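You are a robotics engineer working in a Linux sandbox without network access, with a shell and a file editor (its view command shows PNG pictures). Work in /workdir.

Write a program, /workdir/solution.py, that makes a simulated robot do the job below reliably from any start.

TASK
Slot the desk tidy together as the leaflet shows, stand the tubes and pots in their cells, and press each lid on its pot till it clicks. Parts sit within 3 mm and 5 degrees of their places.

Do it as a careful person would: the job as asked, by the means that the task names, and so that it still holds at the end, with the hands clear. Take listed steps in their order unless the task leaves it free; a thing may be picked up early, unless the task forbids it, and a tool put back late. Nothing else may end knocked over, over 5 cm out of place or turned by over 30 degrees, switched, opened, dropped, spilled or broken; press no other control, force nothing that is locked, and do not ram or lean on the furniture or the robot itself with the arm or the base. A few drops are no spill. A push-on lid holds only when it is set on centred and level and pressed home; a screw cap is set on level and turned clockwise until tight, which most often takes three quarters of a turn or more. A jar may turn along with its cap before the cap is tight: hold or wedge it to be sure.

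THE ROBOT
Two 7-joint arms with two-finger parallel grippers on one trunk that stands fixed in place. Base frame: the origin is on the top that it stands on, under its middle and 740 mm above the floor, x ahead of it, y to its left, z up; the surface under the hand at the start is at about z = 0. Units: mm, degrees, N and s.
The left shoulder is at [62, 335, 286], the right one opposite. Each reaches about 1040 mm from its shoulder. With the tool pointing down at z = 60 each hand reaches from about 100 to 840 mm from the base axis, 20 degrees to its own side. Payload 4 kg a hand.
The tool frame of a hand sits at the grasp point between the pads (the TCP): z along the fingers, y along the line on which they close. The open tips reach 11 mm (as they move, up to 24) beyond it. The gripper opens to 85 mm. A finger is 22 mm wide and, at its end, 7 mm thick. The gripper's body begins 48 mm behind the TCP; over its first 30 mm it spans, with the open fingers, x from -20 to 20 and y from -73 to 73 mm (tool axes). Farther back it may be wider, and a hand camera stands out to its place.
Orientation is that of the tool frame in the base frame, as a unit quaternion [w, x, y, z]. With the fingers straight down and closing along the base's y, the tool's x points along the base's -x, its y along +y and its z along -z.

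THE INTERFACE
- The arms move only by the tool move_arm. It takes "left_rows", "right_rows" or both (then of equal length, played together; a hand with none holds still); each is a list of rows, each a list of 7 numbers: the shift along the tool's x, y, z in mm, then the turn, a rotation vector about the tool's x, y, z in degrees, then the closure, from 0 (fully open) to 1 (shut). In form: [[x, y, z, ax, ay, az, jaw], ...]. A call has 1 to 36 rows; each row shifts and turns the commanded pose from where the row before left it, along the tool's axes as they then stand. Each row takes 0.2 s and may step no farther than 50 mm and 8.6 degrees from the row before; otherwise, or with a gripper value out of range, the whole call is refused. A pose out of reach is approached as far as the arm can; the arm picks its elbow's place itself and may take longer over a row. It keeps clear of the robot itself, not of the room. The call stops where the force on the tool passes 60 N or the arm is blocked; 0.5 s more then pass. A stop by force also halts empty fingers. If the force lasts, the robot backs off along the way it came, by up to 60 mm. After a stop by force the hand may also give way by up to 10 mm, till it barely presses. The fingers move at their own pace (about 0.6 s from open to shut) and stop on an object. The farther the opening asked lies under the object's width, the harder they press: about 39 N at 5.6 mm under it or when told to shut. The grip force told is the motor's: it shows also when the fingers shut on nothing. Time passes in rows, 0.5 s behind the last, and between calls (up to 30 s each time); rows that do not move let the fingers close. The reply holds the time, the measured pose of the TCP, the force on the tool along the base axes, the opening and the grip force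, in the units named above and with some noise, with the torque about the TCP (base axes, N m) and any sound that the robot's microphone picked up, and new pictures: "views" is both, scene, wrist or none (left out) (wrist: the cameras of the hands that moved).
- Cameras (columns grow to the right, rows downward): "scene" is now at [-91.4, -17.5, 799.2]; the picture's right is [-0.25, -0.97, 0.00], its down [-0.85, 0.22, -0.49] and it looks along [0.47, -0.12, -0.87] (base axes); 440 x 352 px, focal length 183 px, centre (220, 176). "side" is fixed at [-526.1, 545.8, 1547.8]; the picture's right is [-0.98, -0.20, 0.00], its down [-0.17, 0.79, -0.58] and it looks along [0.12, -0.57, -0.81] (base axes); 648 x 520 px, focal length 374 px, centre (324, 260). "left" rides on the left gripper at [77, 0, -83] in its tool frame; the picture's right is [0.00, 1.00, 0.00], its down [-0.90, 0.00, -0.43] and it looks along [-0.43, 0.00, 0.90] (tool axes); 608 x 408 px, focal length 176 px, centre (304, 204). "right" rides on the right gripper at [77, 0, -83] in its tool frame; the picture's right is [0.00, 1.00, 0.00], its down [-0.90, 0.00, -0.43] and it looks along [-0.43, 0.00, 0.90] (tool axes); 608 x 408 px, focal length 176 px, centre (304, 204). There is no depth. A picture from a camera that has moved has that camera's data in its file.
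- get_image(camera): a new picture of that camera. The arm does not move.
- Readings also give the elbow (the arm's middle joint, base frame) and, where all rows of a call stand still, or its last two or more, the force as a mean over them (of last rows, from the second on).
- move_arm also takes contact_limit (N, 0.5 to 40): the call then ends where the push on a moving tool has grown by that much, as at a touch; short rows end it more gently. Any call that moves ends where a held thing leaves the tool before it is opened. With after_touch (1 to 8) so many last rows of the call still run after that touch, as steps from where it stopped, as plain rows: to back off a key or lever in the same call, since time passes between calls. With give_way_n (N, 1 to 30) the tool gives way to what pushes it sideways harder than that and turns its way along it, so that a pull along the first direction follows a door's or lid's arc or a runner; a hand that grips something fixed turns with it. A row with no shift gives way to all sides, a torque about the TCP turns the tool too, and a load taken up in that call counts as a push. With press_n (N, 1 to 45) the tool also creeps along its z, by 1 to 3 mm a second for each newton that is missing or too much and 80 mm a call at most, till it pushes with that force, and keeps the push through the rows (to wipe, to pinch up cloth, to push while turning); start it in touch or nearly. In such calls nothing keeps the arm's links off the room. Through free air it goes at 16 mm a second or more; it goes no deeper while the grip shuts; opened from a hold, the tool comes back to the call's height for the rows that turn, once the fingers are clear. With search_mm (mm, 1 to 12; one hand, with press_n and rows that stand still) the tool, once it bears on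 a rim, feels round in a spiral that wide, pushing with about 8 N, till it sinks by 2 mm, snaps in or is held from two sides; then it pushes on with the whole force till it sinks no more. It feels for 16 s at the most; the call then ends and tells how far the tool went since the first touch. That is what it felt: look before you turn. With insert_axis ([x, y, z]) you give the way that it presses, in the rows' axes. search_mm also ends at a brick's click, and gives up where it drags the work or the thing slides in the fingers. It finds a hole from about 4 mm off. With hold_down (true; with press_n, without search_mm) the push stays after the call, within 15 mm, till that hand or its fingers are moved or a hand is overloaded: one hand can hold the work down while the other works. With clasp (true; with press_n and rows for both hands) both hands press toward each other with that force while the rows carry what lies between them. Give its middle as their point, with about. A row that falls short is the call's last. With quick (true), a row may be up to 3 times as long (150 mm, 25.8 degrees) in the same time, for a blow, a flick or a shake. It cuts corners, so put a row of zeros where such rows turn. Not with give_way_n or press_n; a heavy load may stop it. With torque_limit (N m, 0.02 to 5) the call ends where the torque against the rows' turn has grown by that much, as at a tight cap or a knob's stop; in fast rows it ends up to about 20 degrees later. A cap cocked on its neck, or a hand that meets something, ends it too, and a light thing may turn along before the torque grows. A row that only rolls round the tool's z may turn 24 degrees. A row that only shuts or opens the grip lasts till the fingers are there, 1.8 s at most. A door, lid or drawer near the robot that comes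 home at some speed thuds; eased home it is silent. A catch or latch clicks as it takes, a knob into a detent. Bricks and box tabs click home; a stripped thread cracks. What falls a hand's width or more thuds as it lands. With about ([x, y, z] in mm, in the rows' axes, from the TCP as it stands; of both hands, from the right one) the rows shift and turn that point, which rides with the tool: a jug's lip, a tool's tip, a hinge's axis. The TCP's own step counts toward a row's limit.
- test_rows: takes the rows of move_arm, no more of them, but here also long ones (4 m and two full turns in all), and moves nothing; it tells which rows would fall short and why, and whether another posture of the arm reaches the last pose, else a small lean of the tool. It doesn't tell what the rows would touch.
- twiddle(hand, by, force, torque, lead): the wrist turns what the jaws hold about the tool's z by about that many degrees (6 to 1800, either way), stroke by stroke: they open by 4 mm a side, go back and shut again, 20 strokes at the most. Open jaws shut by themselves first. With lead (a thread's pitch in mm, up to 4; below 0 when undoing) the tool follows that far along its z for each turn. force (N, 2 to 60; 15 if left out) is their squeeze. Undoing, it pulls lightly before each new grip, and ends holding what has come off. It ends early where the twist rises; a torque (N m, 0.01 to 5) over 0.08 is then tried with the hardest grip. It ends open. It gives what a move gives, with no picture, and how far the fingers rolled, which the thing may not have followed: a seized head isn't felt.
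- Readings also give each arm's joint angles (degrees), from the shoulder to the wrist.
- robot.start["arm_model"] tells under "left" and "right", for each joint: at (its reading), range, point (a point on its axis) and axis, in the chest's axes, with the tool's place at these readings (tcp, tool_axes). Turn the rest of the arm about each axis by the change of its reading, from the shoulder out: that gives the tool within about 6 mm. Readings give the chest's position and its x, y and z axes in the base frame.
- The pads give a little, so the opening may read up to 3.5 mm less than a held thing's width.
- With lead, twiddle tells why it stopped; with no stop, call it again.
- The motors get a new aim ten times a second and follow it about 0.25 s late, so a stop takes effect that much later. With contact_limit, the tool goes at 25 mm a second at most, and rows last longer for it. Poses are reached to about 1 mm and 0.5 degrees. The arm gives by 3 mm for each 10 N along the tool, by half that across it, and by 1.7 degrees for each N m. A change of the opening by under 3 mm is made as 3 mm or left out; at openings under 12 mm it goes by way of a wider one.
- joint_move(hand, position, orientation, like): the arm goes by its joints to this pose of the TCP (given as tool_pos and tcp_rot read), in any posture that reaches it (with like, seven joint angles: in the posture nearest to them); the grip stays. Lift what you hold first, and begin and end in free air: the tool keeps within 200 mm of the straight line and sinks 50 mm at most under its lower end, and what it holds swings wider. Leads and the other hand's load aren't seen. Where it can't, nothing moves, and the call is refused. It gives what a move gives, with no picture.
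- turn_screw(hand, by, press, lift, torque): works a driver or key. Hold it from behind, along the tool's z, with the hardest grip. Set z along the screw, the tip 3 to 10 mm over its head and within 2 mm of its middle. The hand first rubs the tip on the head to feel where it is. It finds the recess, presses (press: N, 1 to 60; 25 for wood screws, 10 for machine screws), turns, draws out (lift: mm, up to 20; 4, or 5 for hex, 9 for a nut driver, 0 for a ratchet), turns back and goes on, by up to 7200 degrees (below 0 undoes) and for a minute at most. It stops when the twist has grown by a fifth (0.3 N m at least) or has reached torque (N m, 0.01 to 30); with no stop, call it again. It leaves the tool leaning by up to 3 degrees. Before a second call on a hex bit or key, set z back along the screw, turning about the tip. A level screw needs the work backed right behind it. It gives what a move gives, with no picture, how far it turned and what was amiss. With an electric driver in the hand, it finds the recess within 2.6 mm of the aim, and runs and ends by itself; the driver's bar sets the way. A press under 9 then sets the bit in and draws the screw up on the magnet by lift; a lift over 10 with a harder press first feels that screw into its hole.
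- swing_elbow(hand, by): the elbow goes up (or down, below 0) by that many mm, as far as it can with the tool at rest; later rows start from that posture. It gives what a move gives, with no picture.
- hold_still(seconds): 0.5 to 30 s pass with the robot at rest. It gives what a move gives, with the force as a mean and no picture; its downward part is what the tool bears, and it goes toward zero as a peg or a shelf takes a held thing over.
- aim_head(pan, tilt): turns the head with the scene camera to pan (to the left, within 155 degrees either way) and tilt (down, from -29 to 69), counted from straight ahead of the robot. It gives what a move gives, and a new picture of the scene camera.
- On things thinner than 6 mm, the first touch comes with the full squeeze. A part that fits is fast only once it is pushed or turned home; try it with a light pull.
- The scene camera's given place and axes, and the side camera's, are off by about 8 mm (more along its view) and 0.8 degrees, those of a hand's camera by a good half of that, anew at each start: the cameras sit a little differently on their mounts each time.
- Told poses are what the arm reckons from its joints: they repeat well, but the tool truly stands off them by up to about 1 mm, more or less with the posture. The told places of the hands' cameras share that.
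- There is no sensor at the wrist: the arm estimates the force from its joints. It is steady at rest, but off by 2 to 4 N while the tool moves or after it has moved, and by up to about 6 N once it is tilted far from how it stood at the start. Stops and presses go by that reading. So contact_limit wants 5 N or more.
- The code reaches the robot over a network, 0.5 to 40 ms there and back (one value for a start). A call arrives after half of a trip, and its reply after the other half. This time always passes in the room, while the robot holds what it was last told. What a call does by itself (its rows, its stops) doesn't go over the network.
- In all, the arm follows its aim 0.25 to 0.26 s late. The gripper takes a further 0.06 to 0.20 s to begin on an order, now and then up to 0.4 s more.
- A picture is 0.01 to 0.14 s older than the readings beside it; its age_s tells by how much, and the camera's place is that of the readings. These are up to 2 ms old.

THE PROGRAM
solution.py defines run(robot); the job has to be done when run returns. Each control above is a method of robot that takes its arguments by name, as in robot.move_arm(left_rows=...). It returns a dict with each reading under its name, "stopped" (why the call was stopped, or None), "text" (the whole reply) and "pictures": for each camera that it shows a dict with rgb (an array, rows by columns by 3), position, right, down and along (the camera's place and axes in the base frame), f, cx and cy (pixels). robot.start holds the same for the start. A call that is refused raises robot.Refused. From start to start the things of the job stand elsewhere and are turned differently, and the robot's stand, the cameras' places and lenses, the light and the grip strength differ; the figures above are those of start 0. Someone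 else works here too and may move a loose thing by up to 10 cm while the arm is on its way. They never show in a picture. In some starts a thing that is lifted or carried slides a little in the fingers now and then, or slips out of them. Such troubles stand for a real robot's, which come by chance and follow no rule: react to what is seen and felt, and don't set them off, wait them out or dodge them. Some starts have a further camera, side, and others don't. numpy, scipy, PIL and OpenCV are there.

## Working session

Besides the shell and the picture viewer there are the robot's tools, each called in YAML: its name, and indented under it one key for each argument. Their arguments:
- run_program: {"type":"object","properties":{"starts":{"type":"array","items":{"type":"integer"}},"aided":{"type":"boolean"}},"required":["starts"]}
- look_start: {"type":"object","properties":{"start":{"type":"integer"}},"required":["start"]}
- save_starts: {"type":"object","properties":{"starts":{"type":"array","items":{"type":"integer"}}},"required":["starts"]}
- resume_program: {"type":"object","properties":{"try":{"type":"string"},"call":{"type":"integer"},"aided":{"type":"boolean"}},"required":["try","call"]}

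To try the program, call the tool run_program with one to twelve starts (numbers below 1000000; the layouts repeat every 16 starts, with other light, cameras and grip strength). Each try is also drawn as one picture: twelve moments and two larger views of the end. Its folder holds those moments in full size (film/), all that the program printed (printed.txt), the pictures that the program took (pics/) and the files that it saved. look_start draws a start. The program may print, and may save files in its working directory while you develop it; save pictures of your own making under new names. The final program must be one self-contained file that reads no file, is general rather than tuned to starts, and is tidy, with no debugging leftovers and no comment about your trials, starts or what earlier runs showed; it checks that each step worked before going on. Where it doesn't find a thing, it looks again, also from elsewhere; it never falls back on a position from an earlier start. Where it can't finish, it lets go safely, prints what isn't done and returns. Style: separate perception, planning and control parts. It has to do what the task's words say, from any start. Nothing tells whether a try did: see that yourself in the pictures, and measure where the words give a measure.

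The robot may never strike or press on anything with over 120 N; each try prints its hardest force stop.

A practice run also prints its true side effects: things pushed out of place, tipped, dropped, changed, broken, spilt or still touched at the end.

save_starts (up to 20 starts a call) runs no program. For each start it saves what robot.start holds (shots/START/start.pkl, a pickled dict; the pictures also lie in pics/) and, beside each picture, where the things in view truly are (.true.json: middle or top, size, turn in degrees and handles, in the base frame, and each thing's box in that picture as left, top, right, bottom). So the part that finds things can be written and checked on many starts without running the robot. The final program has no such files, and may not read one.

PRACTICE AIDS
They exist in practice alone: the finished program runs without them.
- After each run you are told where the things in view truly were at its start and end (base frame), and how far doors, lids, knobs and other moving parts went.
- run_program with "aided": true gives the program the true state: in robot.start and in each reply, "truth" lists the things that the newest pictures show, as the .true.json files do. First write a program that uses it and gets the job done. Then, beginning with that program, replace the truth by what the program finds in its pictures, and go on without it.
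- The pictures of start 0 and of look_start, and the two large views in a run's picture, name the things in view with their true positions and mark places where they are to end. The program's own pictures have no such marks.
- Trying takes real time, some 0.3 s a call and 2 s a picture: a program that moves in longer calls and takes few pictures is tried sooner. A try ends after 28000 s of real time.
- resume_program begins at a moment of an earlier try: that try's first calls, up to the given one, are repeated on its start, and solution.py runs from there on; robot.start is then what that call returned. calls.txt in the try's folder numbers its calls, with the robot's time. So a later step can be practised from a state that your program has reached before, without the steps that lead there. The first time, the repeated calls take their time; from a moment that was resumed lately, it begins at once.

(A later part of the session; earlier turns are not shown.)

```bash
cd /workdir; cat dev/src/35_plan.py
```

```text
# ======================================================================================
# Planning
# ======================================================================================

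TALLEST = BASE_TOP + max(tube.height for tube in TUBES)
LOOKING_HEIGHT = TALLEST + 40.0
SWINGING_HEIGHT = TALLEST + 100.0
COLUMN_RADIUS = 72.0
UPRIGHT = 10.0
DEEPEST = 34.0


def robot_outline(arms):
    """Points on the robot's post and on the columns of its arms."""
    plate = [[x, y, 115.0] for x in (-70, 0, 40, 70) for y in (-22, 0, 22)]
    pole = [circle(22.0, z, 10) + [10.0 - 0.146 * (z - 110.0), 0.0, 0.0] for z in range(110, 600, 30)]
    columns = [circle(COLUMN_RADIUS, z, 16) + [*arm.shoulder[:2], 0.0] for arm in arms for z in range(20, 380, 30)]
    return np.concatenate([plate, circle(42.0, 80.0), *pole, *columns])


def leaflet_outline(scene, free):
    """Points on the slope of the leaflets, which lean back behind the slotted panels, except round a free place."""
    rack = scene.racks[RACKS[1]]
    points = np.array([[LEAFLET_FOOT + back, y, LEAFLET_SLOPE * back]
                       for back in range(0, 200, 10) for y in range(*LEAFLET_ENDS, 15)])
    back, y, _ = rack.local(free)
    return rack.apply(points[(np.abs(points[:, 1] - y) > 45.0) | (back < LEAFLET_FOOT - 20.0)])


def clearance(tool, opening, points):
    """How near the hand comes to any of the points; below zero it overlaps them."""
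    local = tool.local(points)
    local = local[(np.abs(local[:, :2]).max(1) < 125.0) & (local[:, 2] < 50.0)]
    boxes = np.concatenate([gripper_boxes(opening), CAMERA_AND_WRIST])
    outside = np.abs(local[:, None] - boxes.mean(1)) - np.abs(boxes[:, 1] - boxes[:, 0]) / 2
    distance = np.linalg.norm(np.maximum(outside, 0.0), axis=-1) + np.minimum(outside.max(-1), 0.0)
    return distance.min(initial=30.0)


def approach_opening(part):
    return part.width + (10.0 if isinstance(part, Panel) else 14.0)


def gripping_opening(part):
    return part.width - 4.0 if isinstance(part, Cup) else 0.0


def release_opening(part):
    return part.width + (5.0 if isinstance(part, Cup) else 7.0)


def grasps(part):
    """The ways to hold the part by its top, cheapest first: (cost, the tool's pose in the part's frame)."""
    def hold(top, depth, heading=0.0, lean=0.0, along=0.0):
        reach = tip_reach(part.width) * math.cos(math.radians(lean)) + 7.0 * math.sin(math.radians(lean))
        return pointing_down([0.0, along, top - depth + reach], heading, lean)

    if isinstance(part, Panel):
        ways = [(0.9 * (DEEPEST - depth) + 0.5 * abs(along) + 3.0 * (heading < 0), hold(part.top(along), depth, heading, 0, along))
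                for depth in (DEEPEST, 27.0, 20.0, 14.0, 9.0) for heading in (90.0, -90.0)
                for along in (0, -12, 12, -28, 28, -44, 44) if depth < part.top(along) - 13.0]
    else:
        depths = (12.0,) if isinstance(part, Lid) else (DEEPEST, 27.0, 20.0, 15.0, 11.5)
        ways = [(0.4 * lean + 0.4 * (depths[0] - depth), hold(part.height, depth, 0.0, lean))
                for depth in depths for lean in (0.0, 12.0, 24.0, 34.0)]
    return [(cost - min(map(first, ways)), grasp) for cost, grasp in sorted(ways, key=first)]


def between_pads(part, grasp):
    """A grasp as it is once the pads have centred the part and squared it up."""
    if not isinstance(part, Panel):
        return Pose(grasp.pos * [1, 0, 1], grasp.rot)
    squared = Rotation.align_vectors([np.sign(grasp.rot[0, 1]) * np.array([1.0, 0.0, 0.0])], [grasp.rot[:, 1]])[0]
    return Pose(grasp.pos * [0, 1, 1], squared.as_matrix() @ grasp.rot)


@dataclass
class Plan:
    """Which arm holds a part how, and how the part's frame is spun where it is taken and where it is put."""
    arm: object
    grasp: Pose
    spin_from: float
    spin_to: float
    cost: float


AWKWARD = 35.0
CRAMPED = 90.0


def pose_cost(arm, tool, opening, points):
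    """How awkward it is to come down to this pose: over CRAMPED where the hand meets things, infinite out of reach."""
    low, high = arm.posture(tool), arm.posture(tool.at_height(max(tool.pos[2], LOOKING_HEIGHT + 60.0)))
    if low is None or high is None or abs(low[6]) > 158.0 or max(abs(low[5]), abs(high[5])) > 112.0:
        return math.inf
    room = clearance(tool, opening, points)
    strain = max(0.0, 45.0 - high[3]) + max(0.0, low[3] - 130.0) + max(0.0, abs(low[6]) - 140.0)
    return 0.4 * strain + (40.0 / (room + 0.7) if room > 0.0 else 60.0 - 30.0 * room)


def obstacles(part, scene, arms):
    """Points on all that the hand must keep off, but for the table and the trays."""
    poses = scene.poses()
    others = [pose.apply(other.outline()[::1 + 2 * (share < 1.0)] * [1.0, 1.0, share]) for other, pose in poses.items()
              for share in (1.0, 0.75, 0.5, 0.25, 0.0)[:1 if isinstance(other, Lid) else 5] if other is not part]
    return np.concatenate([robot_outline(arms), leaflet_outline(scene, poses.get(part, scene.base).pos), *others, *scene.bumps])


def near(points, place):
    return points[np.linalg.norm(points[:, :2] - place[:2], axis=1) < 330.0]


def floor(scene, place, radius=200.0, step=7.0):
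    """Points on the table and on the trays round a place."""
    grid = around(place, radius, step)
    points = np.c_[grid.x.ravel(), grid.y.ravel(), np.zeros(grid.x.size)]
    for tray in scene.trays():
        points[Solid(tray).hides(np.array([*place[:2], 1e6]), points + UP), 2] = BASE_TOP
    return points


def best_plan(part, pose, target, points, arms, working, surcharge=lambda arm, grasp: 0.0):
    """The best way to take the part from a pose to the target pose; None if there is none."""
    ends = [(pose, approach_opening(part), near(points, pose.pos)), (target, release_opening(part), near(points, target.pos))]
    spins = np.array([0.0] if isinstance(part, Panel) else np.arange(0.0, 360.0, 10.0))
    best = Plan(None, None, 0.0, 0.0, math.inf)
    for cost, grasp in grasps(part):
        for arm in arms if cost < best.cost else []:
            costs, rolls = [], []
            for place, opening, things in ends:
                tools = [spun(place, spin) @ grasp for spin in spins]
                costs.append(np.array([pose_cost(arm, tool, opening, things) for tool in tools]))
                rolls.append(np.array([arm.roll(tool) for tool in tools]))
            total = (cost + surcharge(arm, grasp) + 5.0 * (arm is not working) + costs[0][:, None] + costs[1]
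                     + 0.01 * (np.abs(rolls[0][:, None] - rolls[1]) + np.abs(rolls[0][:, None] - arm.joints[6])))
            if total.min() < best.cost:
                best = Plan(arm, grasp, *spins[list(np.unravel_index(total.argmin(), total.shape))], total.min())
    return best if best.arm else None


def astride(panel, pose, grasp):
    """Where the finger tips just straddle the top edge of a leaning panel, turned as for a grasp once it is stood up."""
    along, axes = grasp.pos[1], (panel.stood_up(pose) @ grasp).rot
    edge = pose.apply([0.0, along, panel.top(along) - 4.0])
    return Pose(edge, axes) @ level(0.0, 0.0, 4.5 - tip_reach(approach_opening(panel)))


def plan_taking(part, scene, arms, working):
    """How to take a part by its top from where it is to its place; None if it has fallen so that this can't be done."""
    pose, target, points = scene.poses()[part], scene.base @ part.home, obstacles(part, scene, arms)
    if pose.tilt < UPRIGHT:
        return best_plan(part, pose, target, points, arms, working)
    if isinstance(part, Panel) and pose.tilt < 52.0:
        points = np.r_[points, floor(scene, pose.pos)]
        plan = best_plan(part, part.stood_up(pose), target, points, arms, working,
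                         lambda arm, grasp: pose_cost(arm, astride(part, pose, grasp), approach_opening(part), points))
        return plan if plan and plan.cost < 2 * CRAMPED else None
    return None


@dataclass
class Pinch:
    """A grip across a fallen part, and the pose that the part is then brought to."""
    arm: object
    tool: Pose
    width: float
    goal: Pose
    cost: float


def edge_grips(panel, pose):
    """Grips across a lying panel, from edge to edge: (the tool's pose, the width)."""
    lengthwise = pose.rot @ unit(np.array([0.0, 1.0, panel.slope / 2]))
    closing = unit(np.cross(UP, lengthwise))
    for along, side in itertools.product((-50.0, -35.0, -18.0, 0.0, 18.0, 35.0, 50.0), (1.0, -1.0)):
        if along * side >= 0.0:
            axes = np.array([side * lengthwise, -side * closing, np.cross(closing, lengthwise)]).T
            section = pose.apply([[x, along, z] for x in (-BOARD / 2, BOARD / 2) for z in (0.0, panel.top(along))]) @ axes
            width = np.ptp(section[:, 1]) + 11.0 * panel.slope
            middle = [*section.mean(0)[:2], section[:, 2].max() + 0.5 - tip_reach(width)]
            yield Pose(axes @ middle, axes), width


def hand_points(tool, opening):
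    """Points all through a hand."""
    shares = np.array(list(itertools.product(np.linspace(0.0, 1.0, 4), repeat=3)))
    boxes = np.concatenate([gripper_boxes(opening), CAMERA_AND_WRIST])
    return tool.apply((boxes[:, :1] + shares * (boxes[:, 1:] - boxes[:, :1])).reshape(-1, 3))


MEETING_PLACE = np.array([400.0, 0.0, 250.0])


def steepness(pose):
    """How far from flat a panel lies."""
    return math.degrees(math.acos(min(1.0, abs(pose.rot[2, 0]))))


def plan_passing(panel, pose, holding, width, taker, scene, points):
    """How the taker grips a panel that the other hand holds out by its edges; None if there is no room for that."""
    other_hand = np.concatenate([hand_points(holding, width) + [shift, 0.0, 0.0] for shift in (-5.0, 5.0)])
    plan = best_plan(panel, pose, scene.base @ panel.home, np.r_[points, other_hand], [taker], taker)
    return plan if plan and plan.cost < CRAMPED else None


def plan_handover(panel, scene, arms):
    """How one hand picks a lying panel up by its edges and holds it out, top edge first, to the other."""
    pose, points = scene.loose[panel], obstacles(panel, scene, arms)
    pinches = []
    for (tool, width), (giver, taker) in itertools.product(edge_grips(panel, pose), (arms, arms[::-1])):
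        rolled = turn([45.0 * giver.mirror, 0.0, 0.0]) @ about_z(90.0 * math.copysign(1.0, pose.rot[2, 0]) * giver.mirror)
        meeting = Pose(MEETING_PLACE, rolled)
        holding = meeting @ pose.inverse() @ tool
        cost = (pose_cost(giver, tool, width + 11.0, near(points, pose.pos)) + pose_cost(giver, holding, width, points[:0])
                + 1.5 * max(0.0, steepness(pose) - 20.0))
        if cost < min((pinch.cost for pinch in pinches), default=CRAMPED):
            plan = plan_passing(panel, meeting, holding, width, taker, scene, points)
            if plan:
                pinches.append(Pinch(giver, tool, width, meeting, cost + 0.4 * plan.cost))
    return min(pinches, key=lambda pinch: pinch.cost, default=None)


def poses_beside(panel, pose, taker):
    """Poses from which the taker sees the under face of a held-out panel, clear of its top edge."""
    below = -math.copysign(1.0, pose.rot[2, 0])
    ways = [[pose @ pointing_down([below * aside, 0.0, panel.height + 50.0], heading) for aside in (120.0, 70.0)]
            for heading in (90.0, -90.0)]
    return min(ways, key=lambda tools: pose_cost(taker, tools[1], FULL_OPENING, np.zeros((0, 3))))


def showing_pose():
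    """Where a hand holds a panel up for the other to look at."""
    return pointing_down(MEETING_PLACE + 30.0 * UP, 180.0)


def poses_facing(place, arm):
    """Poses from which the arm sees the face of a panel that is held up at a place."""
    return [viewpoint(arm, place, -90.0 * arm.mirror + aside, 35.0, 270.0) for aside in (-20.0, 20.0)]


@dataclass
class Drag:
    """Where the shut fingers bear on a fallen panel, and how they shift it."""
    arm: object
    tool: Pose
    shift: np.ndarray
    cost: float


def plan_drag(panel, scene, arms):
    """How to drag a fallen panel so that it comes to lie flat, with room for the fingers at its edges."""
    pose, points = scene.loose[panel], near(obstacles(panel, scene, arms), scene.loose[panel].pos)
    face = math.copysign(1.0, pose.rot[2, 0])
    presses = [Drag(arm, tool, None, pose_cost(arm, tool, 0.0, points) + 0.1 * abs(along) + 20.0 * abs(share - 0.5))
               for arm, along, share, heading in itertools.product(arms, (0, -25, 25), (0.5, 0.3, 0.7), range(0, 360, 30))
               for tool in [pointing_down(pose.apply([face * BOARD / 2, along, share * panel.top(along)])
                                          + tip_reach(0.0) * UP, heading)]]
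    press = min(presses, key=lambda drag: drag.cost)
    lowest = min(BASE_TOP, pose.apply(panel.corners())[:, 2].min())
    flat, things = panel.laid_flat(pose, lowest + BOARD / 2), np.r_[points, floor(scene, pose.pos)]
    things = things[things[:, 2] > lowest + 6.0]

    def swept(moved):
        _, y, z = moved.local(things).T
        return np.sum((np.abs(y) < panel.half_length + 2.0) & (z > -2.0) & (z < panel.top(y) + 2.0))

    drags = []
    for way, length in itertools.product(range(0, 360, 30), (25.0, 45.0, 70.0, 100.0)):
        shift = about_z(way) @ [length, 0.0, 0.0]
        if steepness(pose) < 25.0 or face * pose.rot[:, 0] @ shift > 0.3 * length:
            moved = flat.shifted(shift)
            pinch = min(pose_cost(arm, tool, width + 20.0, points) for tool, width in edge_grips(panel, moved) for arm in arms)
            cost = (press.cost + pose_cost(press.arm, press.tool.shifted(shift), 0.0, points) + pinch + 0.15 * length
                    + 4.0 * swept(moved) + swept(flat.shifted(shift / 2)) + 0.04 * apart(moved, level(*MEETING_PLACE)))
            drags.append(replace(press, shift=shift, cost=cost))
    return min((drag for drag in drags if drag.cost < 3 * CRAMPED), key=lambda drag: drag.cost, default=None)


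def plan_standing_up(part, places, scene, arms):
    """How to grip a fallen cup or lid across its width and set it down at one of the places, turned as far up as can be."""
    pose, points = scene.loose[part], obstacles(part, scene, arms)
    toward_top, width = bearing(pose.rot[:, 2]), 2 * CUP_RADIUS
    centres = pose.apply([part.filling().mean(0), *[(part.height - 16.0) * UP] * isinstance(part, Cup)])
    here, *there = (np.r_[near(points, spot), floor(scene, spot, 150.0, 10.0)] for spot in (centres[0], *places))
    grips = [(pose_cost(arm, tool, width + 11.0, here) + 10.0 - deep, arm, tool, lean)
             for arm, centre, lean, side, deep in itertools.product(arms, centres, range(-15, 61, 15), (1, -1), (10.0, 4.0))
             for tool in [pointing_down(centre, toward_top + 90.0 + 90.0 * side, side * lean)
                          @ level(0.0, 0.0, deep - tip_reach(width))]]
    best = Pinch(None, None, width, None, 2 * CRAMPED)
    for (cost, arm, tool, lean), end_lean in itertools.product(sorted(grips, key=first), (45.0, 60.0, 75.0)):
        turned = min(pose.tilt, lean + end_lean)
        cost += 0.2 * end_lean + 1.5 * (pose.tilt - turned)
        for (place, things), spin in itertools.product(zip(places, there), range(0, 360, 20)) if cost < best.cost else []:
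            axes = about_z(spin) @ turn(about_z(toward_top) @ [0.0, -turned, 0.0]) @ pose.rot
            goal = Pose(place - (part.corners() @ axes.T)[:, 2].min() * UP, axes)
            total = cost + pose_cost(arm, goal @ pose.inverse() @ tool, width + 9.0, things)
            if total < best.cost:
                best = Pinch(arm, tool, width, goal, total)
    return best if best.arm else None


def straight(start, goal, step=40.0, spin=None):
    """Poses along the straight way to the goal; `spin` is the turn about the vertical on the way."""
    spin = wrap(goal.heading - start.heading) if spin is None else spin
    rest = turn_vector((about_z(spin) @ start.rot).T @ goal.rot)
    count = max(1, math.ceil(max(np.linalg.norm(goal.pos - start.pos) / step, (abs(spin) + np.linalg.norm(rest)) / 8.4)))
    return [Pose(start.pos + share * (goal.pos - start.pos), about_z(share * spin) @ start.rot @ turn(share * rest))
            for share in np.arange(1, count + 1) / count]


def kept_off(arm, tool):
    """The pose moved out from the post and the arms' columns, to where the hand can turn freely."""
    for centre, radius in ((np.zeros(2), 150.0), (arm.shoulder[:2], 210.0), (arm.shoulder[:2] * [1, -1], 175.0)):
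        way = tool.pos[:2] - centre
        tool = tool.shifted(np.r_[unit(way) * max(0.0, radius - np.linalg.norm(way)), 0.0])
    return tool


def route(arm, goal, height):
    """Rows that go up to the height at least, across without overrunning the last joint, and down to the goal."""
    start, end = (pose.at_height(max(pose.pos[2], height)) for pose in (arm.aim, goal))
    roll = arm.roll(end) - arm.joints[6] - wrap(arm.roll(start) - arm.joints[6])
    spin = wrap(arm.way(end) - arm.way(start)) - arm.mirror * roll
    across = [kept_off(arm, pose) for pose in straight(kept_off(arm, start), kept_off(arm, end), spin=spin)]
    poses = [arm.aim]
    for pose in [start, kept_off(arm, start), *across, end, goal]:
        step = poses[-1].inverse() @ pose
        if np.linalg.norm(step.pos) > 0.01 or np.linalg.norm(turn_vector(step.rot)) > 0.01:
            poses += straight(poses[-1], pose, 45.0)
        if (pose is start or pose is end) and abs(pose.pos[2] - (arm.aim if pose is start else goal).pos[2]) > 20.0:
            poses.append(pose)
    return poses[1:] or [goal]


def viewpoint(arm, target, heading, lean=0.0, distance=250.0, aside=0.0):
    """A tool pose from which the camera has the target in clear view."""
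    tool = pointing_down(np.zeros(3), heading, lean)
    sight = about_z(heading) @ turn([0.0, -lean - 15.0, 0.0]) @ -UP
    tool = tool.shifted(target - distance * sight - tool.rot @ CAMERA_MOUNT.pos + aside * tool.rot[:, 1])
    tool = kept_off(arm, tool.at_height(max(tool.pos[2], LOOKING_HEIGHT)))
    return tool if abs(arm.roll(tool)) < 160.0 else viewpoint(arm, target, heading + 15.0, lean, distance, aside)


def overhead(arm, target):
    """A tool pose that has the camera straight above the target, with the wrist turned little."""
    def above(heading):
        tool = pointing_down([*target[:2], max(LOOKING_HEIGHT, target[2] + 70.0)], heading)
        return tool.shifted(-CAMERA_MOUNT.pos[0] * tool.rot[:, 0])

    def cost(tool):
        roll = arm.roll(tool)
        return 4.0 * apart(tool, kept_off(arm, tool)) + abs(roll - arm.joints[6]) + 10.0 * max(0.0, abs(roll) - 150.0)

    return kept_off(arm, min((above(arm.aim.heading + spin) for spin in range(0, 360, 15)), key=cost))


def ring_poses(arm, place, points):
    """Poses that show a place aslant from four sides and from above, as far as the arm can get there."""
    def candidates(side, radii):
        for radius, heading in itertools.product(radii, np.arange(0.0, 360.0, 20.0)):
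            eye = place * [1, 1, 0] + about_z(side) @ [radius, 0.0, 0.0]
            tool = pointing_down(eye + (LOOKING_HEIGHT + 35.0) * UP, heading)
            tool = tool.shifted(-CAMERA_MOUNT.pos[0] * tool.rot[:, 0])
            cost = pose_cost(arm, tool, FULL_OPENING, points)
            if -50.0 < (eye - place) @ tool.rot[:, 0] < 110.0 and apart(tool, kept_off(arm, tool)) < 1.0 and cost < 15.0:
                yield cost - 0.2 * radius + 0.03 * abs(arm.roll(tool) - arm.joints[6]), tool

    nearest = bearing(arm.aim.pos - place) // 90 * 90
    stations = [(nearest + 90.0 * quarter, (185.0, 130.0, 75.0)) for quarter in range(4)] + [(0.0, (0.0,))]
    return [min(found, key=first)[1] for station in stations for found in [list(candidates(*station))] if found]


def calibration_poses(arm, base):
    """Poses that show the base from all round, in the order that turns the wrist least."""
    way = bearing(base.pos - arm.shoulder)
    poses = [viewpoint(arm, base.apply(BASE_TOP * UP), way + heading, lean, distance, aside)
             for heading, lean, distance, aside in ((60, 0, 280, -60), (75, -12, 240, 60), (150, 10, 260, 60),
                                                    (170, -10, 240, -60), (240, 0, 240, 30), (300, 0, 240, -30))]
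    return sorted(poses, key=arm.roll, reverse=bool(arm.joints[6] > 0))


def overview_poses(arm, place, distance=300.0):
    """Poses that show a place from three sides, as far as the arm reaches them."""
    way = bearing(place - arm.shoulder)
    poses = [viewpoint(arm, place, way + heading, 0.0, distance) for heading in (90.0, 180.0, 270.0)]
    return sorted((pose for pose in poses if arm.posture(pose) is not None), key=arm.roll, reverse=bool(arm.joints[6] > 0))


def tilt_in(panel, hold, aside, beyond):
    """A sloping panel's way into its groove, which is hardly longer than it, as poses in the base's frame.

    One lower corner dips in first, slides to the groove's end, and the rest is let down after it."""
    end = -1.0 if hold.taken.heading > 0 else 1.0
    u = panel.home.pos[0] + aside

    def corner_at(v, z, pitch):
        return Pose([u, end * v, z], turn([-end * pitch, 0.0, 0.0])) @ level(0.0, -end * panel.half_length, 0.0)

    near, far = panel.half_length - 3.5, panel.half_length + 0.9 + beyond
    dip = [corner_at(near, z, 4.0) for z in np.linspace(BASE_TOP + 3.0, BASE_TOP - 5.0, 5)]
    slide = [corner_at(v, BASE_TOP - 5.0, 4.0) for v in np.linspace(near, far, 5)[1:]]
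    let_down = [corner_at(far + 1.2 * share, BASE_TOP - 5.0, 4.0 - 4.0 * share) for share in np.arange(1, 7) / 6]
    sink = [corner_at(far + 1.2, z, 0.0) for z in np.linspace(BASE_TOP - 6.5, GROOVE_FLOOR - 3.5, 5)]
    return dip, slide + let_down + sink


def entry_height(part):
    """How far above its place a part is still free of the tidy."""
    if isinstance(part, Panel):
        return part.height + 5.0
    return 14.0 if isinstance(part, Lid) else 70.0 if part in TUBES else 56.0


def survey_poses(arm):
    """Two high poses that show the arm's half of the table."""
    if arm.side == "left":
        return [pointing_down([250, 60, 380], 90), pointing_down([400, 150, 380], 180)]
    return [pointing_down([400, -270, 380], 180), pointing_down([220, -170, 380], 270)]


def parking_pose(arm):
    """A pose that keeps the arm out of the other's way."""
    return pointing_down([330, 480, 360], 170) if arm.side == "left" else pointing_down([330, -500, 360], 190)
```

```bash
cd /workdir; cat dev/g2.py dev/g3.py; cat dev/lg.sh dev/sm.sh dev/ed.py dev/dv.py dev/dd.py
```

```text
from dd import *
runs=R15+[(17,s) for s in range(56,60)]+[(18,20)]+[(19,s) for s in range(60,64)]
G0=Search.guesses
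def mid(p): return np.array([0,0,36.5 if p in SLOPING else p.height/2])
def each(part):
    for run in runs[part::2]:
        G=pickle.load(open(f'/tmp/g_{run[0]}_{run[1]}.pkl','rb'))
        for c in cases([run]):
            if c.n in G:
                c.guesses=[Pose(*g) for g in G[c.n]]
                t=c.truth
                if t and c.part in SLOPING and min([np.linalg.norm(q.apply([0,0,36.5])-t['centre']) for p,q in c.scene.poses().items() if p in SLOPING],default=99)<6: t=None
                c.t=t; c.present=bool(t) and np.linalg.norm((t['centre']-c.place)[:2])<130
                yield c
def err(c,pose): return np.linalg.norm(pose.apply(mid(c.part))-c.t['centre'])+abs(pose.tilt-c.t['tilt'])/3 if c.t else 999
if __name__=='__main__':
    R=[]
    for c in each(int(sys.argv[1])):
        if len(sys.argv)<3: Search.guesses=lambda self,p,r,yaw=None,count=8: c.guesses if yaw is None else G0(self,p,r,yaw,count)
        J=[]; sol_mod.note=lambda t,*a: J.append(a)
        s=find_any_way(c.views,c.part,c.scene,c.place,150.)
        S=Search(c.views,c.part,c.scene)
        rows=[]
        for _,fit,score,fav in J:
            n=len(c.views); col=S.scores(fit.pose.apply([c.part.middle]),fit.pose.rot[None],sharp=False)[0]
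            rows.append((err(c,fit.pose),fit.share(),fit.count(),score,col,fav,fit.count(FLUTES),sum(m.expected for m in fit.matches[n:]),fit.count(NOTCHES),sum(Fit(fit.pose,[m]).count()>12 for m in fit.matches[:n]),fit.pose is s.pose,s.sureness))
        R.append((c.run,c.n,c.present,np.array(rows,float)))
    pickle.dump(R,open(f'/tmp/r{sys.argv[1]}.pkl','wb'))
import pickle,numpy as np
np.set_printoptions(precision=2,suppress=True,linewidth=200)
R=pickle.load(open('/tmp/r0.pkl','rb'))+pickle.load(open('/tmp/r1.pkl','rb'))
R.sort(key=lambda r:r[:2])
def rep(name,f,verbose=False):
    good=[];bad=[];miss=0
    for run,n,present,A in R:
        e,sh,cnt,score,col,fav,fl,fle,nt,nv,ch,su=A.T
        if f: sure,rank=f(sh,cnt,score,col,fav,fl,fle,nt,nv)
        else: sure,rank=su,ch
        i=rank.argmax()
        (good if e[i]<5 else bad).append(sure[i])
        if present and e[i]>=5: miss+=1
        if verbose and (e[i]>=5 and (present or sure[i]>.2) or e[i]<5 and sure[i]<.35): print(' ',run,n,present,round(sure[i],2),A[i,:10],'best',A[e.argmin(),:10] if e.min()<5 else round(e.min()))
    print(name,'good',len(good),np.percentile(good,[0,10,50]),'bad',len(bad),np.sort(bad)[-8:],'miss',miss)
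if __name__=='__main__': rep('as is',None,True)
sed -E 's/array//g; s/ +/ /g; s/\[ /[/g; s/ \]/]/g; s/\. / /g; s/\.\]/]/g; s/-0 /0 /g' /workdir/runs/$1/log.txt
#!/bin/bash
# notable lines of all logs of a run number
cd /workdir
for d in runs/$1*; do n=$(basename $d); echo "== $n $(cat $d/printed.txt | tr '\n' ' ' | cut -c1-200)"; dev/lg.sh $n | awk '/PART/{p=$0; sub(/.*PART /,"",p); split(p,a," (left|right)"); part=a[1]} /!|SLIP|retry|missed|DROP|refound|searched|shifted|swing|lies|EVENT/ && !/heard: snap/ {print "[" part "] " $0}' | cut -c1-${2:-190}; done
S='/workdir/dev/src/'
import glob
def sub(f,a,b,n=1):
    f=glob.glob(S+f+'*')[0] if not f.startswith('/') else f
    s=open(f).read(); assert s.count(a)>=1,(f,a); assert n==0 or s.count(a)==1,('many',f,a); open(f,'w').write(s.replace(a,b))
def cut(f,a,b,new=''):
    """replace from the start of a up to (not including) b"""
    f=glob.glob(S+f+'*')[0] if not f.startswith('/') else f
    s=open(f).read(); assert s.count(a)==1,(f,a,s.count(a)); i=s.index(a); j=len(s) if b is None else s.index(b,i+1); open(f,'w').write(s[:i]+new+s[j:])
import sys,pickle,glob,numpy as np,cv2,types,os
sys.path.insert(0,'/workdir/dev')
src=''.join(open(f).read() for f in sorted(glob.glob('/workdir/dev/src/*.py')))
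open('/tmp/sol_mod.py','w').write(src); sys.path.insert(0,'/tmp')
from sol_mod import *
import sol_mod
NOTES={}
sol_mod.note=lambda t,*a: NOTES.__setitem__(t,a)
from vt import save
np.set_printoptions(precision=2,suppress=True,linewidth=200)
def rundir(n):
    if isinstance(n,tuple): return sorted(glob.glob(f'/workdir/runs/{int(n[0]):03d}_start{n[1]}'))[0]
    if isinstance(n,str): return sorted(glob.glob(f'/workdir/runs/*_start{n}'))[-1]
    return sorted(glob.glob(f'/workdir/runs/{int(n):03d}_*'))[0]
def truth(s):
    import json
    return {(t['name'] if t['name']!='sloping panel' else f"sl{i}"):t for i,t in enumerate(json.load(open(f'/workdir/shots/{s%16}/pics/000_scene.true.json'))['things'])}
def views(n,mount=None):
    out=[]
    with open(rundir(n)+'/views.pkl','rb') as fh:
        while True:
            try: d=pickle.load(fh)
            except EOFError: break
            v=View(dict(rgb=d['rgb'],f=d['f'],cx=304,cy=204),Pose(*d['tool']),d['opening'],Pose(*d['mount']))
            v.tag,v.side,v.time,v.truth=d['tag'],d['side'],d['time'],d['truth']; out.append(v)
    for s in('left','right'):
        vs=[v for v in out if v.side==s]
        for v in vs: v.remount(vs[-1].mount)
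    return out
def pic(v,sc=1.5,crop=None,gain=1,pts=(),mask=False,text=None):
    im=v.rgb.copy()
    if gain!=1: im=255*(im/255)**(1/gain)
    if mask: im[v.free==0]=im[v.free==0]*[1,.6,.6]+[40,0,0]
    x0,y0,x1,y1=crop or (0,0,608,408)
    im=np.clip(cv2.resize(im[y0:y1,x0:x1],None,fx=sc,fy=sc,interpolation=cv2.INTER_CUBIC),0,255).astype(np.uint8)
    for P,col in pts:
        P=np.asarray(P,float)
        if not len(P): continue
        q=v.project(P) if P.shape[-1]==3 else P
        for a in q.reshape(-1,2):
            if np.abs(a).max()<3000: cv2.circle(im,(int(((a[0]+.5-x0)*sc-.5)*16),int(((a[1]+.5-y0)*sc-.5)*16)),16,col,-1,cv2.LINE_AA,4)
    if text: cv2.putText(im,str(text),(3,14),0,0.5,(255,255,0),1)
    return im
def flat(v,frame,ur,vr,res=4,gain=1,grid=10):
    a=np.arange(ur[0],ur[1],1/res);b=np.arange(vr[1],vr[0],-1/res)
    P=frame.apply(np.stack(np.broadcast_arrays(a[None],b[:,None],0.),-1))
    im=np.clip(v.pick(v.rgb,v.project(P),cv2.INTER_CUBIC),0,255)
    im=(255*(im/255.)**(1/gain)).astype(np.uint8)
    if grid:
        for g in range(int(np.ceil(ur[0]/grid))*grid,int(ur[1]),grid):
            c=int((g-ur[0])*res); cv2.putText(im,str(g),(c-10,12),0,0.33,(0,255,255),1)
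            for h in range(int(np.ceil(vr[0]/grid))*grid,int(vr[1]),grid):
                r=int((vr[1]-h)*res); cv2.circle(im,(c,r),1,(0,255,255),-1)
        for h in range(int(np.ceil(vr[0]/grid))*grid,int(vr[1]),grid):
            r=int((vr[1]-h)*res); cv2.putText(im,str(h),(2,r+4),0,0.33,(0,255,255),1)
    return im
from dv import *
import functools
@functools.lru_cache(1)
def vs(run): return views(run)
def cases(runs):
    out=[]
    for run in runs:
        f=rundir(run)+'/scenes.pkl'
        last=0
        if not os.path.exists(f): continue
        with open(f,'rb') as fh:
            while True:
                try: d=pickle.load(fh)
                except EOFError: break
                P={p.name:p for p in PARTS}
                sc=Scene(Pose(*d['base']),{r:Pose(*p) for r,p in zip(RACKS,d['racks'])},{P[n]:Pose(*q) for n,q in d['loose'].items()},{P[n]:P[n].home for n in d['fitted']})
                V=vs(run)[:d['n']]; k=0
                if run[0]==15:
                    while k<6 and 'overview' in V[-1-k].tag: k+=1
                else:
                    while 'look_round' in V[-1-k].tag and d['n']-k>last: k+=1
                last=d['n']
                T=sorted(d['truth'],key=lambda t:min([-np.linalg.norm(q.apply([0,0,36.5])-t['centre']) for p,q in sc.poses().items() if p in SLOPING],key=abs,default=0))
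                out.append(types.SimpleNamespace(run=run,n=d['n'],part=P[d['part']],scene=sc,views=V[-k:] if k else [],place=d['place'],truth=T[0] if T else None))
    return out
R15=[(15,s) for s in range(44,52)]
```

```bash
cd /workdir; ls -la /tmp/r0.pkl /tmp/r1.pkl; cat > dev/a.py <<'E'
from g3 import *
def mk(w,pw=0.7,g=1.0):
    def f(sh,cnt,score,col,fav,fl,fle,nt,nv):
        flutes=fl/np.maximum(40,fle)
        marks=np.clip(np.maximum(col,0)/.5+flutes/.6+nt/150,.1,1)
        su=fav*marks*sh**2*np.clip(score,0,1)**.5
        return su,su*cnt**pw*(1+w*flutes)*np.where(fav>1.3,g,1)
    return f
for w,pw,g in((.5,.7,1),(1,.7,1),(1.5,.7,1),(2,.7,1),(1,.5,1),(1,.7,1.2),(1,.7,1.4),(.5,.7,1.4),(1,.6,1.2)):
    rep((w,pw,g),mk(w,pw,g))
rep('x',mk(1,.7,1.3),True)
E
cd dev; python3 a.py
```

```text
-rw-r--r-- 1 agent agent 137039 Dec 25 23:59 /tmp/r0.pkl
-rw-r--r-- 1 agent agent 105206 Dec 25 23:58 /tmp/r1.pkl
(0.5, 0.7, 1) good 67 [0.24 0.54 0.71] bad 35 [0.27 0.29 0.41 0.55 0.56 0.58 0.59 0.7 ] miss 11
(1, 0.7, 1) good 68 [0.24 0.53 0.71] bad 34 [0.19 0.27 0.29 0.41 0.53 0.55 0.58 0.7 ] miss 10
(1.5, 0.7, 1) good 68 [0.24 0.53 0.71] bad 34 [0.19 0.27 0.29 0.41 0.53 0.55 0.58 0.7 ] miss 10
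(2, 0.7, 1) good 66 [0.24 0.53 0.71] bad 36 [0.29 0.31 0.34 0.41 0.53 0.55 0.58 0.7 ] miss 11
(1, 0.5, 1) good 68 [0.24 0.53 0.71] bad 34 [0.19 0.27 0.29 0.41 0.53 0.55 0.58 0.7 ] miss 10
(1, 0.7, 1.2) good 68 [0.24 0.54 0.71] bad 34 [0.19 0.27 0.29 0.41 0.53 0.55 0.58 0.7 ] miss 10
(1, 0.7, 1.4) good 69 [0.24 0.55 0.71] bad 33 [0.17 0.19 0.27 0.29 0.41 0.53 0.55 0.7 ] miss 9
(0.5, 0.7, 1.4) good 69 [0.24 0.55 0.71] bad 33 [0.19 0.19 0.27 0.29 0.41 0.55 0.58 0.7 ] miss 9
(1, 0.6, 1.2) good 68 [0.24 0.54 0.71] bad 34 [0.19 0.27 0.29 0.41 0.53 0.55 0.58 0.7 ] miss 10
  (15, 45) 25 True 0.55 [ 12.57   0.74 498.     1.39   0.71   1.     0.     0.   117.     6.  ] best 8
  (15, 49) 39 True 0.7 [  5.6    0.84 588.     1.53   0.68   1.     0.     0.   149.     6.  ] best [  2.62   0.8  557.     1.51   0.66   1.1    0.     0.   152.     6.  ]
  (15, 50) 44 True 0.35 [  1.01   0.67 166.     0.3    0.01   1.4   81.   102.     0.     5.  ] best [  1.01   0.67 166.     0.3    0.01   1.4   81.   102.     0.     5.  ]
  (15, 50) 53 True 0.41 [ 14.18   0.85 463.     0.32  -0.1    1.   135.   142.     0.     6.  ] best 14
  (17, 58) 155 False 0.29 [  5.52   0.66 287.     0.63   0.11   1.     0.     0.    92.     5.  ] best [  4.32   0.48 215.     0.62   0.03   1.1    0.     0.    81.     5.  ]
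  (17, 58) 160 True 0.02 [113.45   0.45 162.     0.34  -0.2    1.     5.    75.    12.     5.  ] best [  3.3    0.29 119.    -0.36  -0.6    1.     1.    12.     9.     4.  ]
  (19, 60) 70 True 0.58 [  8.73   0.81 341.     0.76   0.05   1.    45.    85.    41.     5.  ] best [  0.93   0.78 181.     0.45   0.05   1.4   65.    85.    45.     3.  ]
  (19, 60) 178 True 0.53 [  6.45   0.73 523.     1.61   0.69   1.    24.    24.   204.     5.  ] best [  1.1    0.79 566.     1.62   0.6    1.1    3.    24.   238.     5.  ]
  (19, 61) 39 True 0.14 [ 15.65   0.63 214.     0.26  -0.12   1.    23.    72.    23.     5.  ] best [  2.67   0.62 183.     0.35  -0.09   1.    16.    75.    15.     5.  ]
  (19, 61) 44 True 0.13 [178.9    0.74 215.     0.61  -0.28   1.     6.    56.    18.     4.  ] best 78
  (19, 61) 59 True 0.24 [  1.97   0.74 213.     0.53   0.01   1.    20.    85.    25.     4.  ] best [  1.97   0.74 213.     0.53   0.01   1.    20.    85.    25.     4.  ]
  (19, 61) 64 True 0.17 [ 73.9    0.65 238.     0.59  -0.08   1.    19.    85.    21.     5.  ] best 23
  (19, 61) 89 True 0.27 [  9.82   0.69 168.     0.33  -0.07   1.    60.    76.    45.     3.  ] best 10
x good 68 [0.24 0.54 0.71] bad 34 [0.19 0.27 0.29 0.41 0.53 0.55 0.58 0.7 ] miss 10
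```

```bash
cd /workdir/dev; cat > a.py <<'E'
from g3 import *
def mk(w,pw=0.7,g=1.0):
    def f(sh,cnt,score,col,fav,fl,fle,nt,nv):
        flutes=fl/np.maximum(40,fle)
        marks=np.clip(np.maximum(col,0)/.5+flutes/.6+nt/150,.1,1)
        su=fav*marks*sh**2*np.clip(score,0,1)**.5
        return su,su*cnt**pw*(1+w*flutes)*fav**g
    return f
for w,pw,g in((1,.7,1),(1,.7,1.5),(1,.7,2),(.7,.7,1.5)):
    rep((w,pw,g),mk(w,pw,g))
rep('x',mk(1,.7,1.5),True)
E
python3 a.py
```

```text
(1, 0.7, 1) good 70 [0.24 0.55 0.71] bad 32 [0.14 0.17 0.19 0.27 0.29 0.41 0.53 0.55] miss 8
(1, 0.7, 1.5) good 71 [0.24 0.55 0.7 ] bad 31 [0.14 0.14 0.17 0.19 0.27 0.29 0.41 0.55] miss 7
(1, 0.7, 2) good 71 [0.24 0.55 0.7 ] bad 31 [0.14 0.14 0.17 0.19 0.27 0.29 0.41 0.55] miss 7
(0.7, 0.7, 1.5) good 71 [0.24 0.55 0.7 ] bad 31 [0.13 0.14 0.17 0.19 0.27 0.29 0.41 0.55] miss 7
  (15, 45) 25 True 0.55 [ 12.57   0.74 498.     1.39   0.71   1.     0.     0.   117.     6.  ] best 8
  (15, 50) 44 True 0.35 [  1.01   0.67 166.     0.3    0.01   1.4   81.   102.     0.     5.  ] best [  1.01   0.67 166.     0.3    0.01   1.4   81.   102.     0.     5.  ]
  (15, 50) 53 True 0.41 [ 14.18   0.85 463.     0.32  -0.1    1.   135.   142.     0.     6.  ] best 14
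  (17, 58) 155 False 0.29 [  5.52   0.66 287.     0.63   0.11   1.     0.     0.    92.     5.  ] best [  4.32   0.48 215.     0.62   0.03   1.1    0.     0.    81.     5.  ]
  (17, 58) 160 True 0.02 [113.45   0.45 162.     0.34  -0.2    1.     5.    75.    12.     5.  ] best [  3.3    0.29 119.    -0.36  -0.6    1.     1.    12.     9.     4.  ]
  (19, 61) 39 True 0.14 [ 15.65   0.63 214.     0.26  -0.12   1.    23.    72.    23.     5.  ] best [  2.67   0.62 183.     0.35  -0.09   1.    16.    75.    15.     5.  ]
  (19, 61) 44 True 0.13 [178.9    0.74 215.     0.61  -0.28   1.     6.    56.    18.     4.  ] best 78
  (19, 61) 59 True 0.24 [  1.97   0.74 213.     0.53   0.01   1.    20.    85.    25.     4.  ] best [  1.97   0.74 213.     0.53   0.01   1.    20.    85.    25.     4.  ]
  (19, 61) 64 True 0.17 [ 73.9    0.65 238.     0.59  -0.08   1.    19.    85.    21.     5.  ] best 23
  (19, 61) 89 True 0.27 [  9.82   0.69 168.     0.33  -0.07   1.    60.    76.    45.     3.  ] best 10
x good 71 [0.24 0.55 0.7 ] bad 31 [0.14 0.14 0.17 0.19 0.27 0.29 0.41 0.55] miss 7
```

```bash
cd /workdir/dev; cat > a.py <<'E'
from ed import *
sub('27',"return sureness * fit.count() ** 0.7 * (1.0 + 0.5 * flutes), Sighting","return sureness * favour ** 1.5 * fit.count() ** 0.7 * (1.0 + flutes), Sighting")
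E
python3 a.py; cd ..; dev/build.sh dev/rec.py dev/drops.py
```

```text
2524 solution.py
```

run_program:
  starts: [60,61,62,63]
  aided: true

```text
start 60: the program ran to its end; ended at 1394 s after 755 calls; force stops 0; side effects: none; picture: runs/020_start60/film.png
truly, at the start (base frame, mm): grooved base middle [313.0, -84.0, 8.0], turned -89.0 degrees; sloping panel middle [355.0, 163.0, 43.0], turned -90.0 degrees; sloping panel middle [355.0, 129.0, 43.0], turned -90.0 degrees; sloping panel middle [355.0, 95.0, 43.0], turned -90.0 degrees; sloping panel middle [355.0, 61.0, 43.0], turned -90.0 degrees; low slotted panel middle [436.0, -100.0, 23.0], turned -90.0 degrees; medium slotted panel middle [470.0, -100.0, 30.0], turned -90.0 degrees; tall slotted panel middle [504.0, -100.0, 37.0], turned -90.0 degrees; blue pen tube middle [525.0, -404.0, 56.0], turned -66.0 degrees; teal pen tube middle [425.0, -320.0, 50.0], turned -115.0 degrees; purple pen tube middle [375.0, -231.0, 44.0], turned 68.0 degrees; red little pot middle [155.0, -196.0, 31.0], turned 124.0 degrees; orange little pot middle [244.0, -246.0, 31.0], turned 39.0 degrees; yellow little pot middle [180.0, -395.0, 31.0], turned -66.0 degrees; red pot lid middle [107.0, -86.0, 13.0], turned -58.0 degrees; orange pot lid middle [611.0, 173.0, 13.0], turned 156.0 degrees
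truly, at the end (base frame, mm): grooved base middle [313.0, -89.0, 8.0], turned -87.0 degrees; sloping panel middle [308.0, -6.0, 44.0], turned -87.0 degrees; sloping panel middle [311.0, -62.0, 44.0], turned -87.0 degrees; sloping panel middle [313.0, -117.0, 44.0], turned -87.0 degrees; sloping panel middle [316.0, -173.0, 44.0], turned -87.0 degrees; low slotted panel middle [256.0, -92.0, 32.0], turned 92.0 degrees; medium slotted panel middle [312.0, -90.0, 39.0], turned -88.0 degrees; tall slotted panel middle [368.0, -87.0, 46.0], turned -88.0 degrees; blue pen tube middle [525.0, -404.0, 56.0], turned -66.0 degrees; teal pen tube middle [425.0, -320.0, 50.0], turned -115.0 degrees; purple pen tube middle [375.0, -231.0, 44.0], turned 68.0 degrees; red little pot middle [155.0, -196.0, 31.0], turned 124.0 degrees; orange little pot middle [244.0, -246.0, 31.0], turned 39.0 degrees; yellow little pot middle [180.0, -395.0, 31.0], turned -66.0 degrees; red pot lid middle [107.0, -86.0, 13.0], turned -58.0 degrees; orange pot lid middle [611.0, 173.0, 13.0], turned 156.0 degrees
time 1394.0 views 209

start 61: the program ran to its end; ended at 1171 s after 571 calls; force stops 0; side effects: none; picture: runs/020_start61/film.png
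truly, at the start (base frame, mm): grooved base middle [283.0, 14.0, 8.0], turned -90.0 degrees; sloping panel middle [355.0, 263.0, 43.0], turned -90.0 degrees; sloping panel middle [355.0, 229.0, 43.0], turned -90.0 degrees; sloping panel middle [355.0, 195.0, 43.0], turned -90.0 degrees; sloping panel middle [355.0, 161.0, 43.0], turned -90.0 degrees; low slotted panel middle [436.0, 0.0, 23.0], turned -90.0 degrees; medium slotted panel middle [470.0, 0.0, 30.0], turned -90.0 degrees; tall slotted panel middle [504.0, 0.0, 37.0], turned -90.0 degrees; blue pen tube middle [470.0, -197.0, 56.0], turned -111.0 degrees; teal pen tube middle [244.0, -133.0, 50.0], turned -137.0 degrees; purple pen tube middle [375.0, -231.0, 44.0], turned 90.0 degrees; red little pot middle [527.0, -282.0, 31.0], turned 36.0 degrees; orange little pot middle [147.0, 87.0, 31.0], turned 47.0 degrees; yellow little pot middle [107.0, -113.0, 31.0], turned -146.0 degrees; red pot lid middle [166.0, 176.0, 13.0], turned -65.0 degrees; orange pot lid middle [490.0, 222.0, 13.0], turned 177.0 degrees
truly, at the end (base frame, mm): grooved base middle [286.0, 14.0, 8.0], turned -90.0 degrees; sloping panel middle [286.0, 98.0, 44.0], turned -90.0 degrees; sloping panel middle [287.0, -70.0, 44.0], turned -90.0 degrees; sloping panel middle [287.0, -14.0, 44.0], turned -90.0 degrees; sloping panel middle [287.0, 42.0, 44.0], turned -90.0 degrees; low slotted panel middle [438.0, 0.0, 23.0], turned -90.0 degrees; medium slotted panel middle [470.0, 0.0, 30.0], turned -90.0 degrees; tall slotted panel middle [520.0, -1.0, 16.0], turned -90.0 degrees; blue pen tube middle [470.0, -197.0, 56.0], turned -111.0 degrees; teal pen tube middle [244.0, -133.0, 50.0], turned -137.0 degrees; purple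 pen tube middle [375.0, -231.0, 44.0], turned 90.0 degrees; red little pot middle [527.0, -282.0, 31.0], turned 36.0 degrees; orange little pot middle [147.0, 87.0, 31.0], turned 47.0 degrees; yellow little pot middle [107.0, -113.0, 31.0], turned -146.0 degrees; red pot lid middle [166.0, 176.0, 13.0], turned -65.0 degrees; orange pot lid middle [490.0, 222.0, 13.0], turned 177.0 degrees
Not finished: the tall slotted panel could not be taken.  Not fitted: tall slotted panel, medium slotted panel, low slotted panel
time 1171.1 views 162

start 62: the program ran to its end; ended at 1198 s after 534 calls; force stops 0; side effects: none; picture: runs/020_start62/film.png
truly, at the start (base frame, mm): grooved base middle [309.0, -80.0, 8.0], turned -87.0 degrees; sloping panel middle [355.0, 163.0, 43.0], turned -90.0 degrees; sloping panel middle [355.0, 129.0, 43.0], turned -90.0 degrees; sloping panel middle [355.0, 95.0, 43.0], turned -90.0 degrees; sloping panel middle [355.0, 61.0, 43.0], turned -90.0 degrees; low slotted panel middle [436.0, -100.0, 23.0], turned -90.0 degrees; medium slotted panel middle [470.0, -100.0, 30.0], turned -90.0 degrees; tall slotted panel middle [504.0, -100.0, 37.0], turned -90.0 degrees; blue pen tube middle [305.0, -238.0, 56.0], turned -35.0 degrees; teal pen tube middle [450.0, -419.0, 50.0], turned -161.0 degrees; purple pen tube middle [449.0, -302.0, 44.0], turned -118.0 degrees; red little pot middle [259.0, -322.0, 31.0], turned -110.0 degrees; orange little pot middle [146.0, -148.0, 31.0], turned 96.0 degrees; yellow little pot middle [358.0, -367.0, 31.0], turned 124.0 degrees; red pot lid middle [167.0, 74.0, 13.0], turned 160.0 degrees; orange pot lid middle [483.0, 56.0, 13.0], turned 19.0 degrees
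truly, at the end (base frame, mm): grooved base middle [308.0, -57.0, 10.0], turned -90.0 degrees; sloping panel middle [308.0, 28.0, 47.0], turned -90.0 degrees; sloping panel middle [313.0, -59.0, 38.0], turned -89.0 degrees; sloping panel middle [307.0, -90.0, 45.0], turned -90.0 degrees; sloping panel middle [324.0, -19.0, 27.0], turned -80.0 degrees; low slotted panel middle [436.0, -100.0, 23.0], turned -90.0 degrees; medium slotted panel middle [470.0, -100.0, 30.0], turned -90.0 degrees; tall slotted panel middle [504.0, -100.0, 37.0], turned -90.0 degrees; blue pen tube middle [305.0, -238.0, 56.0], turned -35.0 degrees; teal pen tube middle [450.0, -419.0, 50.0], turned -161.0 degrees; purple pen tube middle [449.0, -302.0, 44.0], turned -118.0 degrees; red little pot middle [259.0, -322.0, 31.0], turned -110.0 degrees; orange little pot middle [146.0, -148.0, 31.0], turned 96.0 degrees; yellow little pot middle [358.0, -367.0, 31.0], turned 124.0 degrees; red pot lid middle [167.0, 74.0, 13.0], turned 160.0 degrees; orange pot lid middle [483.0, 56.0, 13.0], turned 19.0 degrees
Not finished: the sloping panel 4 could not be taken.  Not fitted: sloping panel 4, tall slotted panel, medium slotted panel, low slotted panel
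time 1198.1 views 160

start 63: the program ran to its end; ended at 923 s after 498 calls; force stops 0; side effects: none; picture: runs/020_start63/film.png
truly, at the start (base frame, mm): grooved base middle [299.0, -38.0, 8.0], turned -88.0 degrees; sloping panel middle [355.0, 213.0, 43.0], turned -90.0 degrees; sloping panel middle [355.0, 179.0, 43.0], turned -90.0 degrees; sloping panel middle [355.0, 145.0, 43.0], turned -90.0 degrees; sloping panel middle [355.0, 111.0, 43.0], turned -90.0 degrees; low slotted panel middle [436.0, -50.0, 23.0], turned -90.0 degrees; medium slotted panel middle [470.0, -50.0, 30.0], turned -90.0 degrees; tall slotted panel middle [504.0, -50.0, 37.0], turned -90.0 degrees; blue pen tube middle [433.0, -235.0, 56.0], turned -96.0 degrees; teal pen tube middle [439.0, -364.0, 50.0], turned -179.0 degrees; purple pen tube middle [163.0, -24.0, 44.0], turned -173.0 degrees; red little pot middle [236.0, -233.0, 31.0], turned -99.0 degrees; orange little pot middle [308.0, -198.0, 31.0], turned -32.0 degrees; yellow little pot middle [574.0, -318.0, 31.0], turned -42.0 degrees; red pot lid middle [146.0, 187.0, 13.0], turned 56.0 degrees; orange pot lid middle [481.0, 92.0, 13.0], turned -6.0 degrees
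truly, at the end (base frame, mm): grooved base middle [300.0, -39.0, 8.0], turned -88.0 degrees; sloping panel middle [297.0, 44.0, 44.0], turned -88.0 degrees; sloping panel middle [301.0, -68.0, 44.0], turned -88.0 degrees; sloping panel middle [299.0, -12.0, 44.0], turned -88.0 degrees; sloping panel middle [303.0, -124.0, 44.0], turned -88.0 degrees; low slotted panel middle [243.0, -41.0, 32.0], turned -88.0 degrees; medium slotted panel middle [299.0, -39.0, 39.0], turned -88.0 degrees; tall slotted panel middle [356.0, -38.0, 46.0], turned -88.0 degrees; blue pen tube middle [433.0, -235.0, 56.0], turned -96.0 degrees; teal pen tube middle [439.0, -364.0, 50.0], turned -179.0 degrees; purple pen tube middle [163.0, -24.0, 44.0], turned -173.0 degrees; red little pot middle [236.0, -233.0, 31.0], turned -99.0 degrees; orange little pot middle [308.0, -198.0, 31.0], turned -32.0 degrees; yellow little pot middle [574.0, -318.0, 31.0], turned -42.0 degrees; red pot lid middle [146.0, 187.0, 13.0], turned 56.0 degrees; orange pot lid middle [481.0, 92.0, 13.0], turned -6.0 degrees
time 922.8 views 144
```

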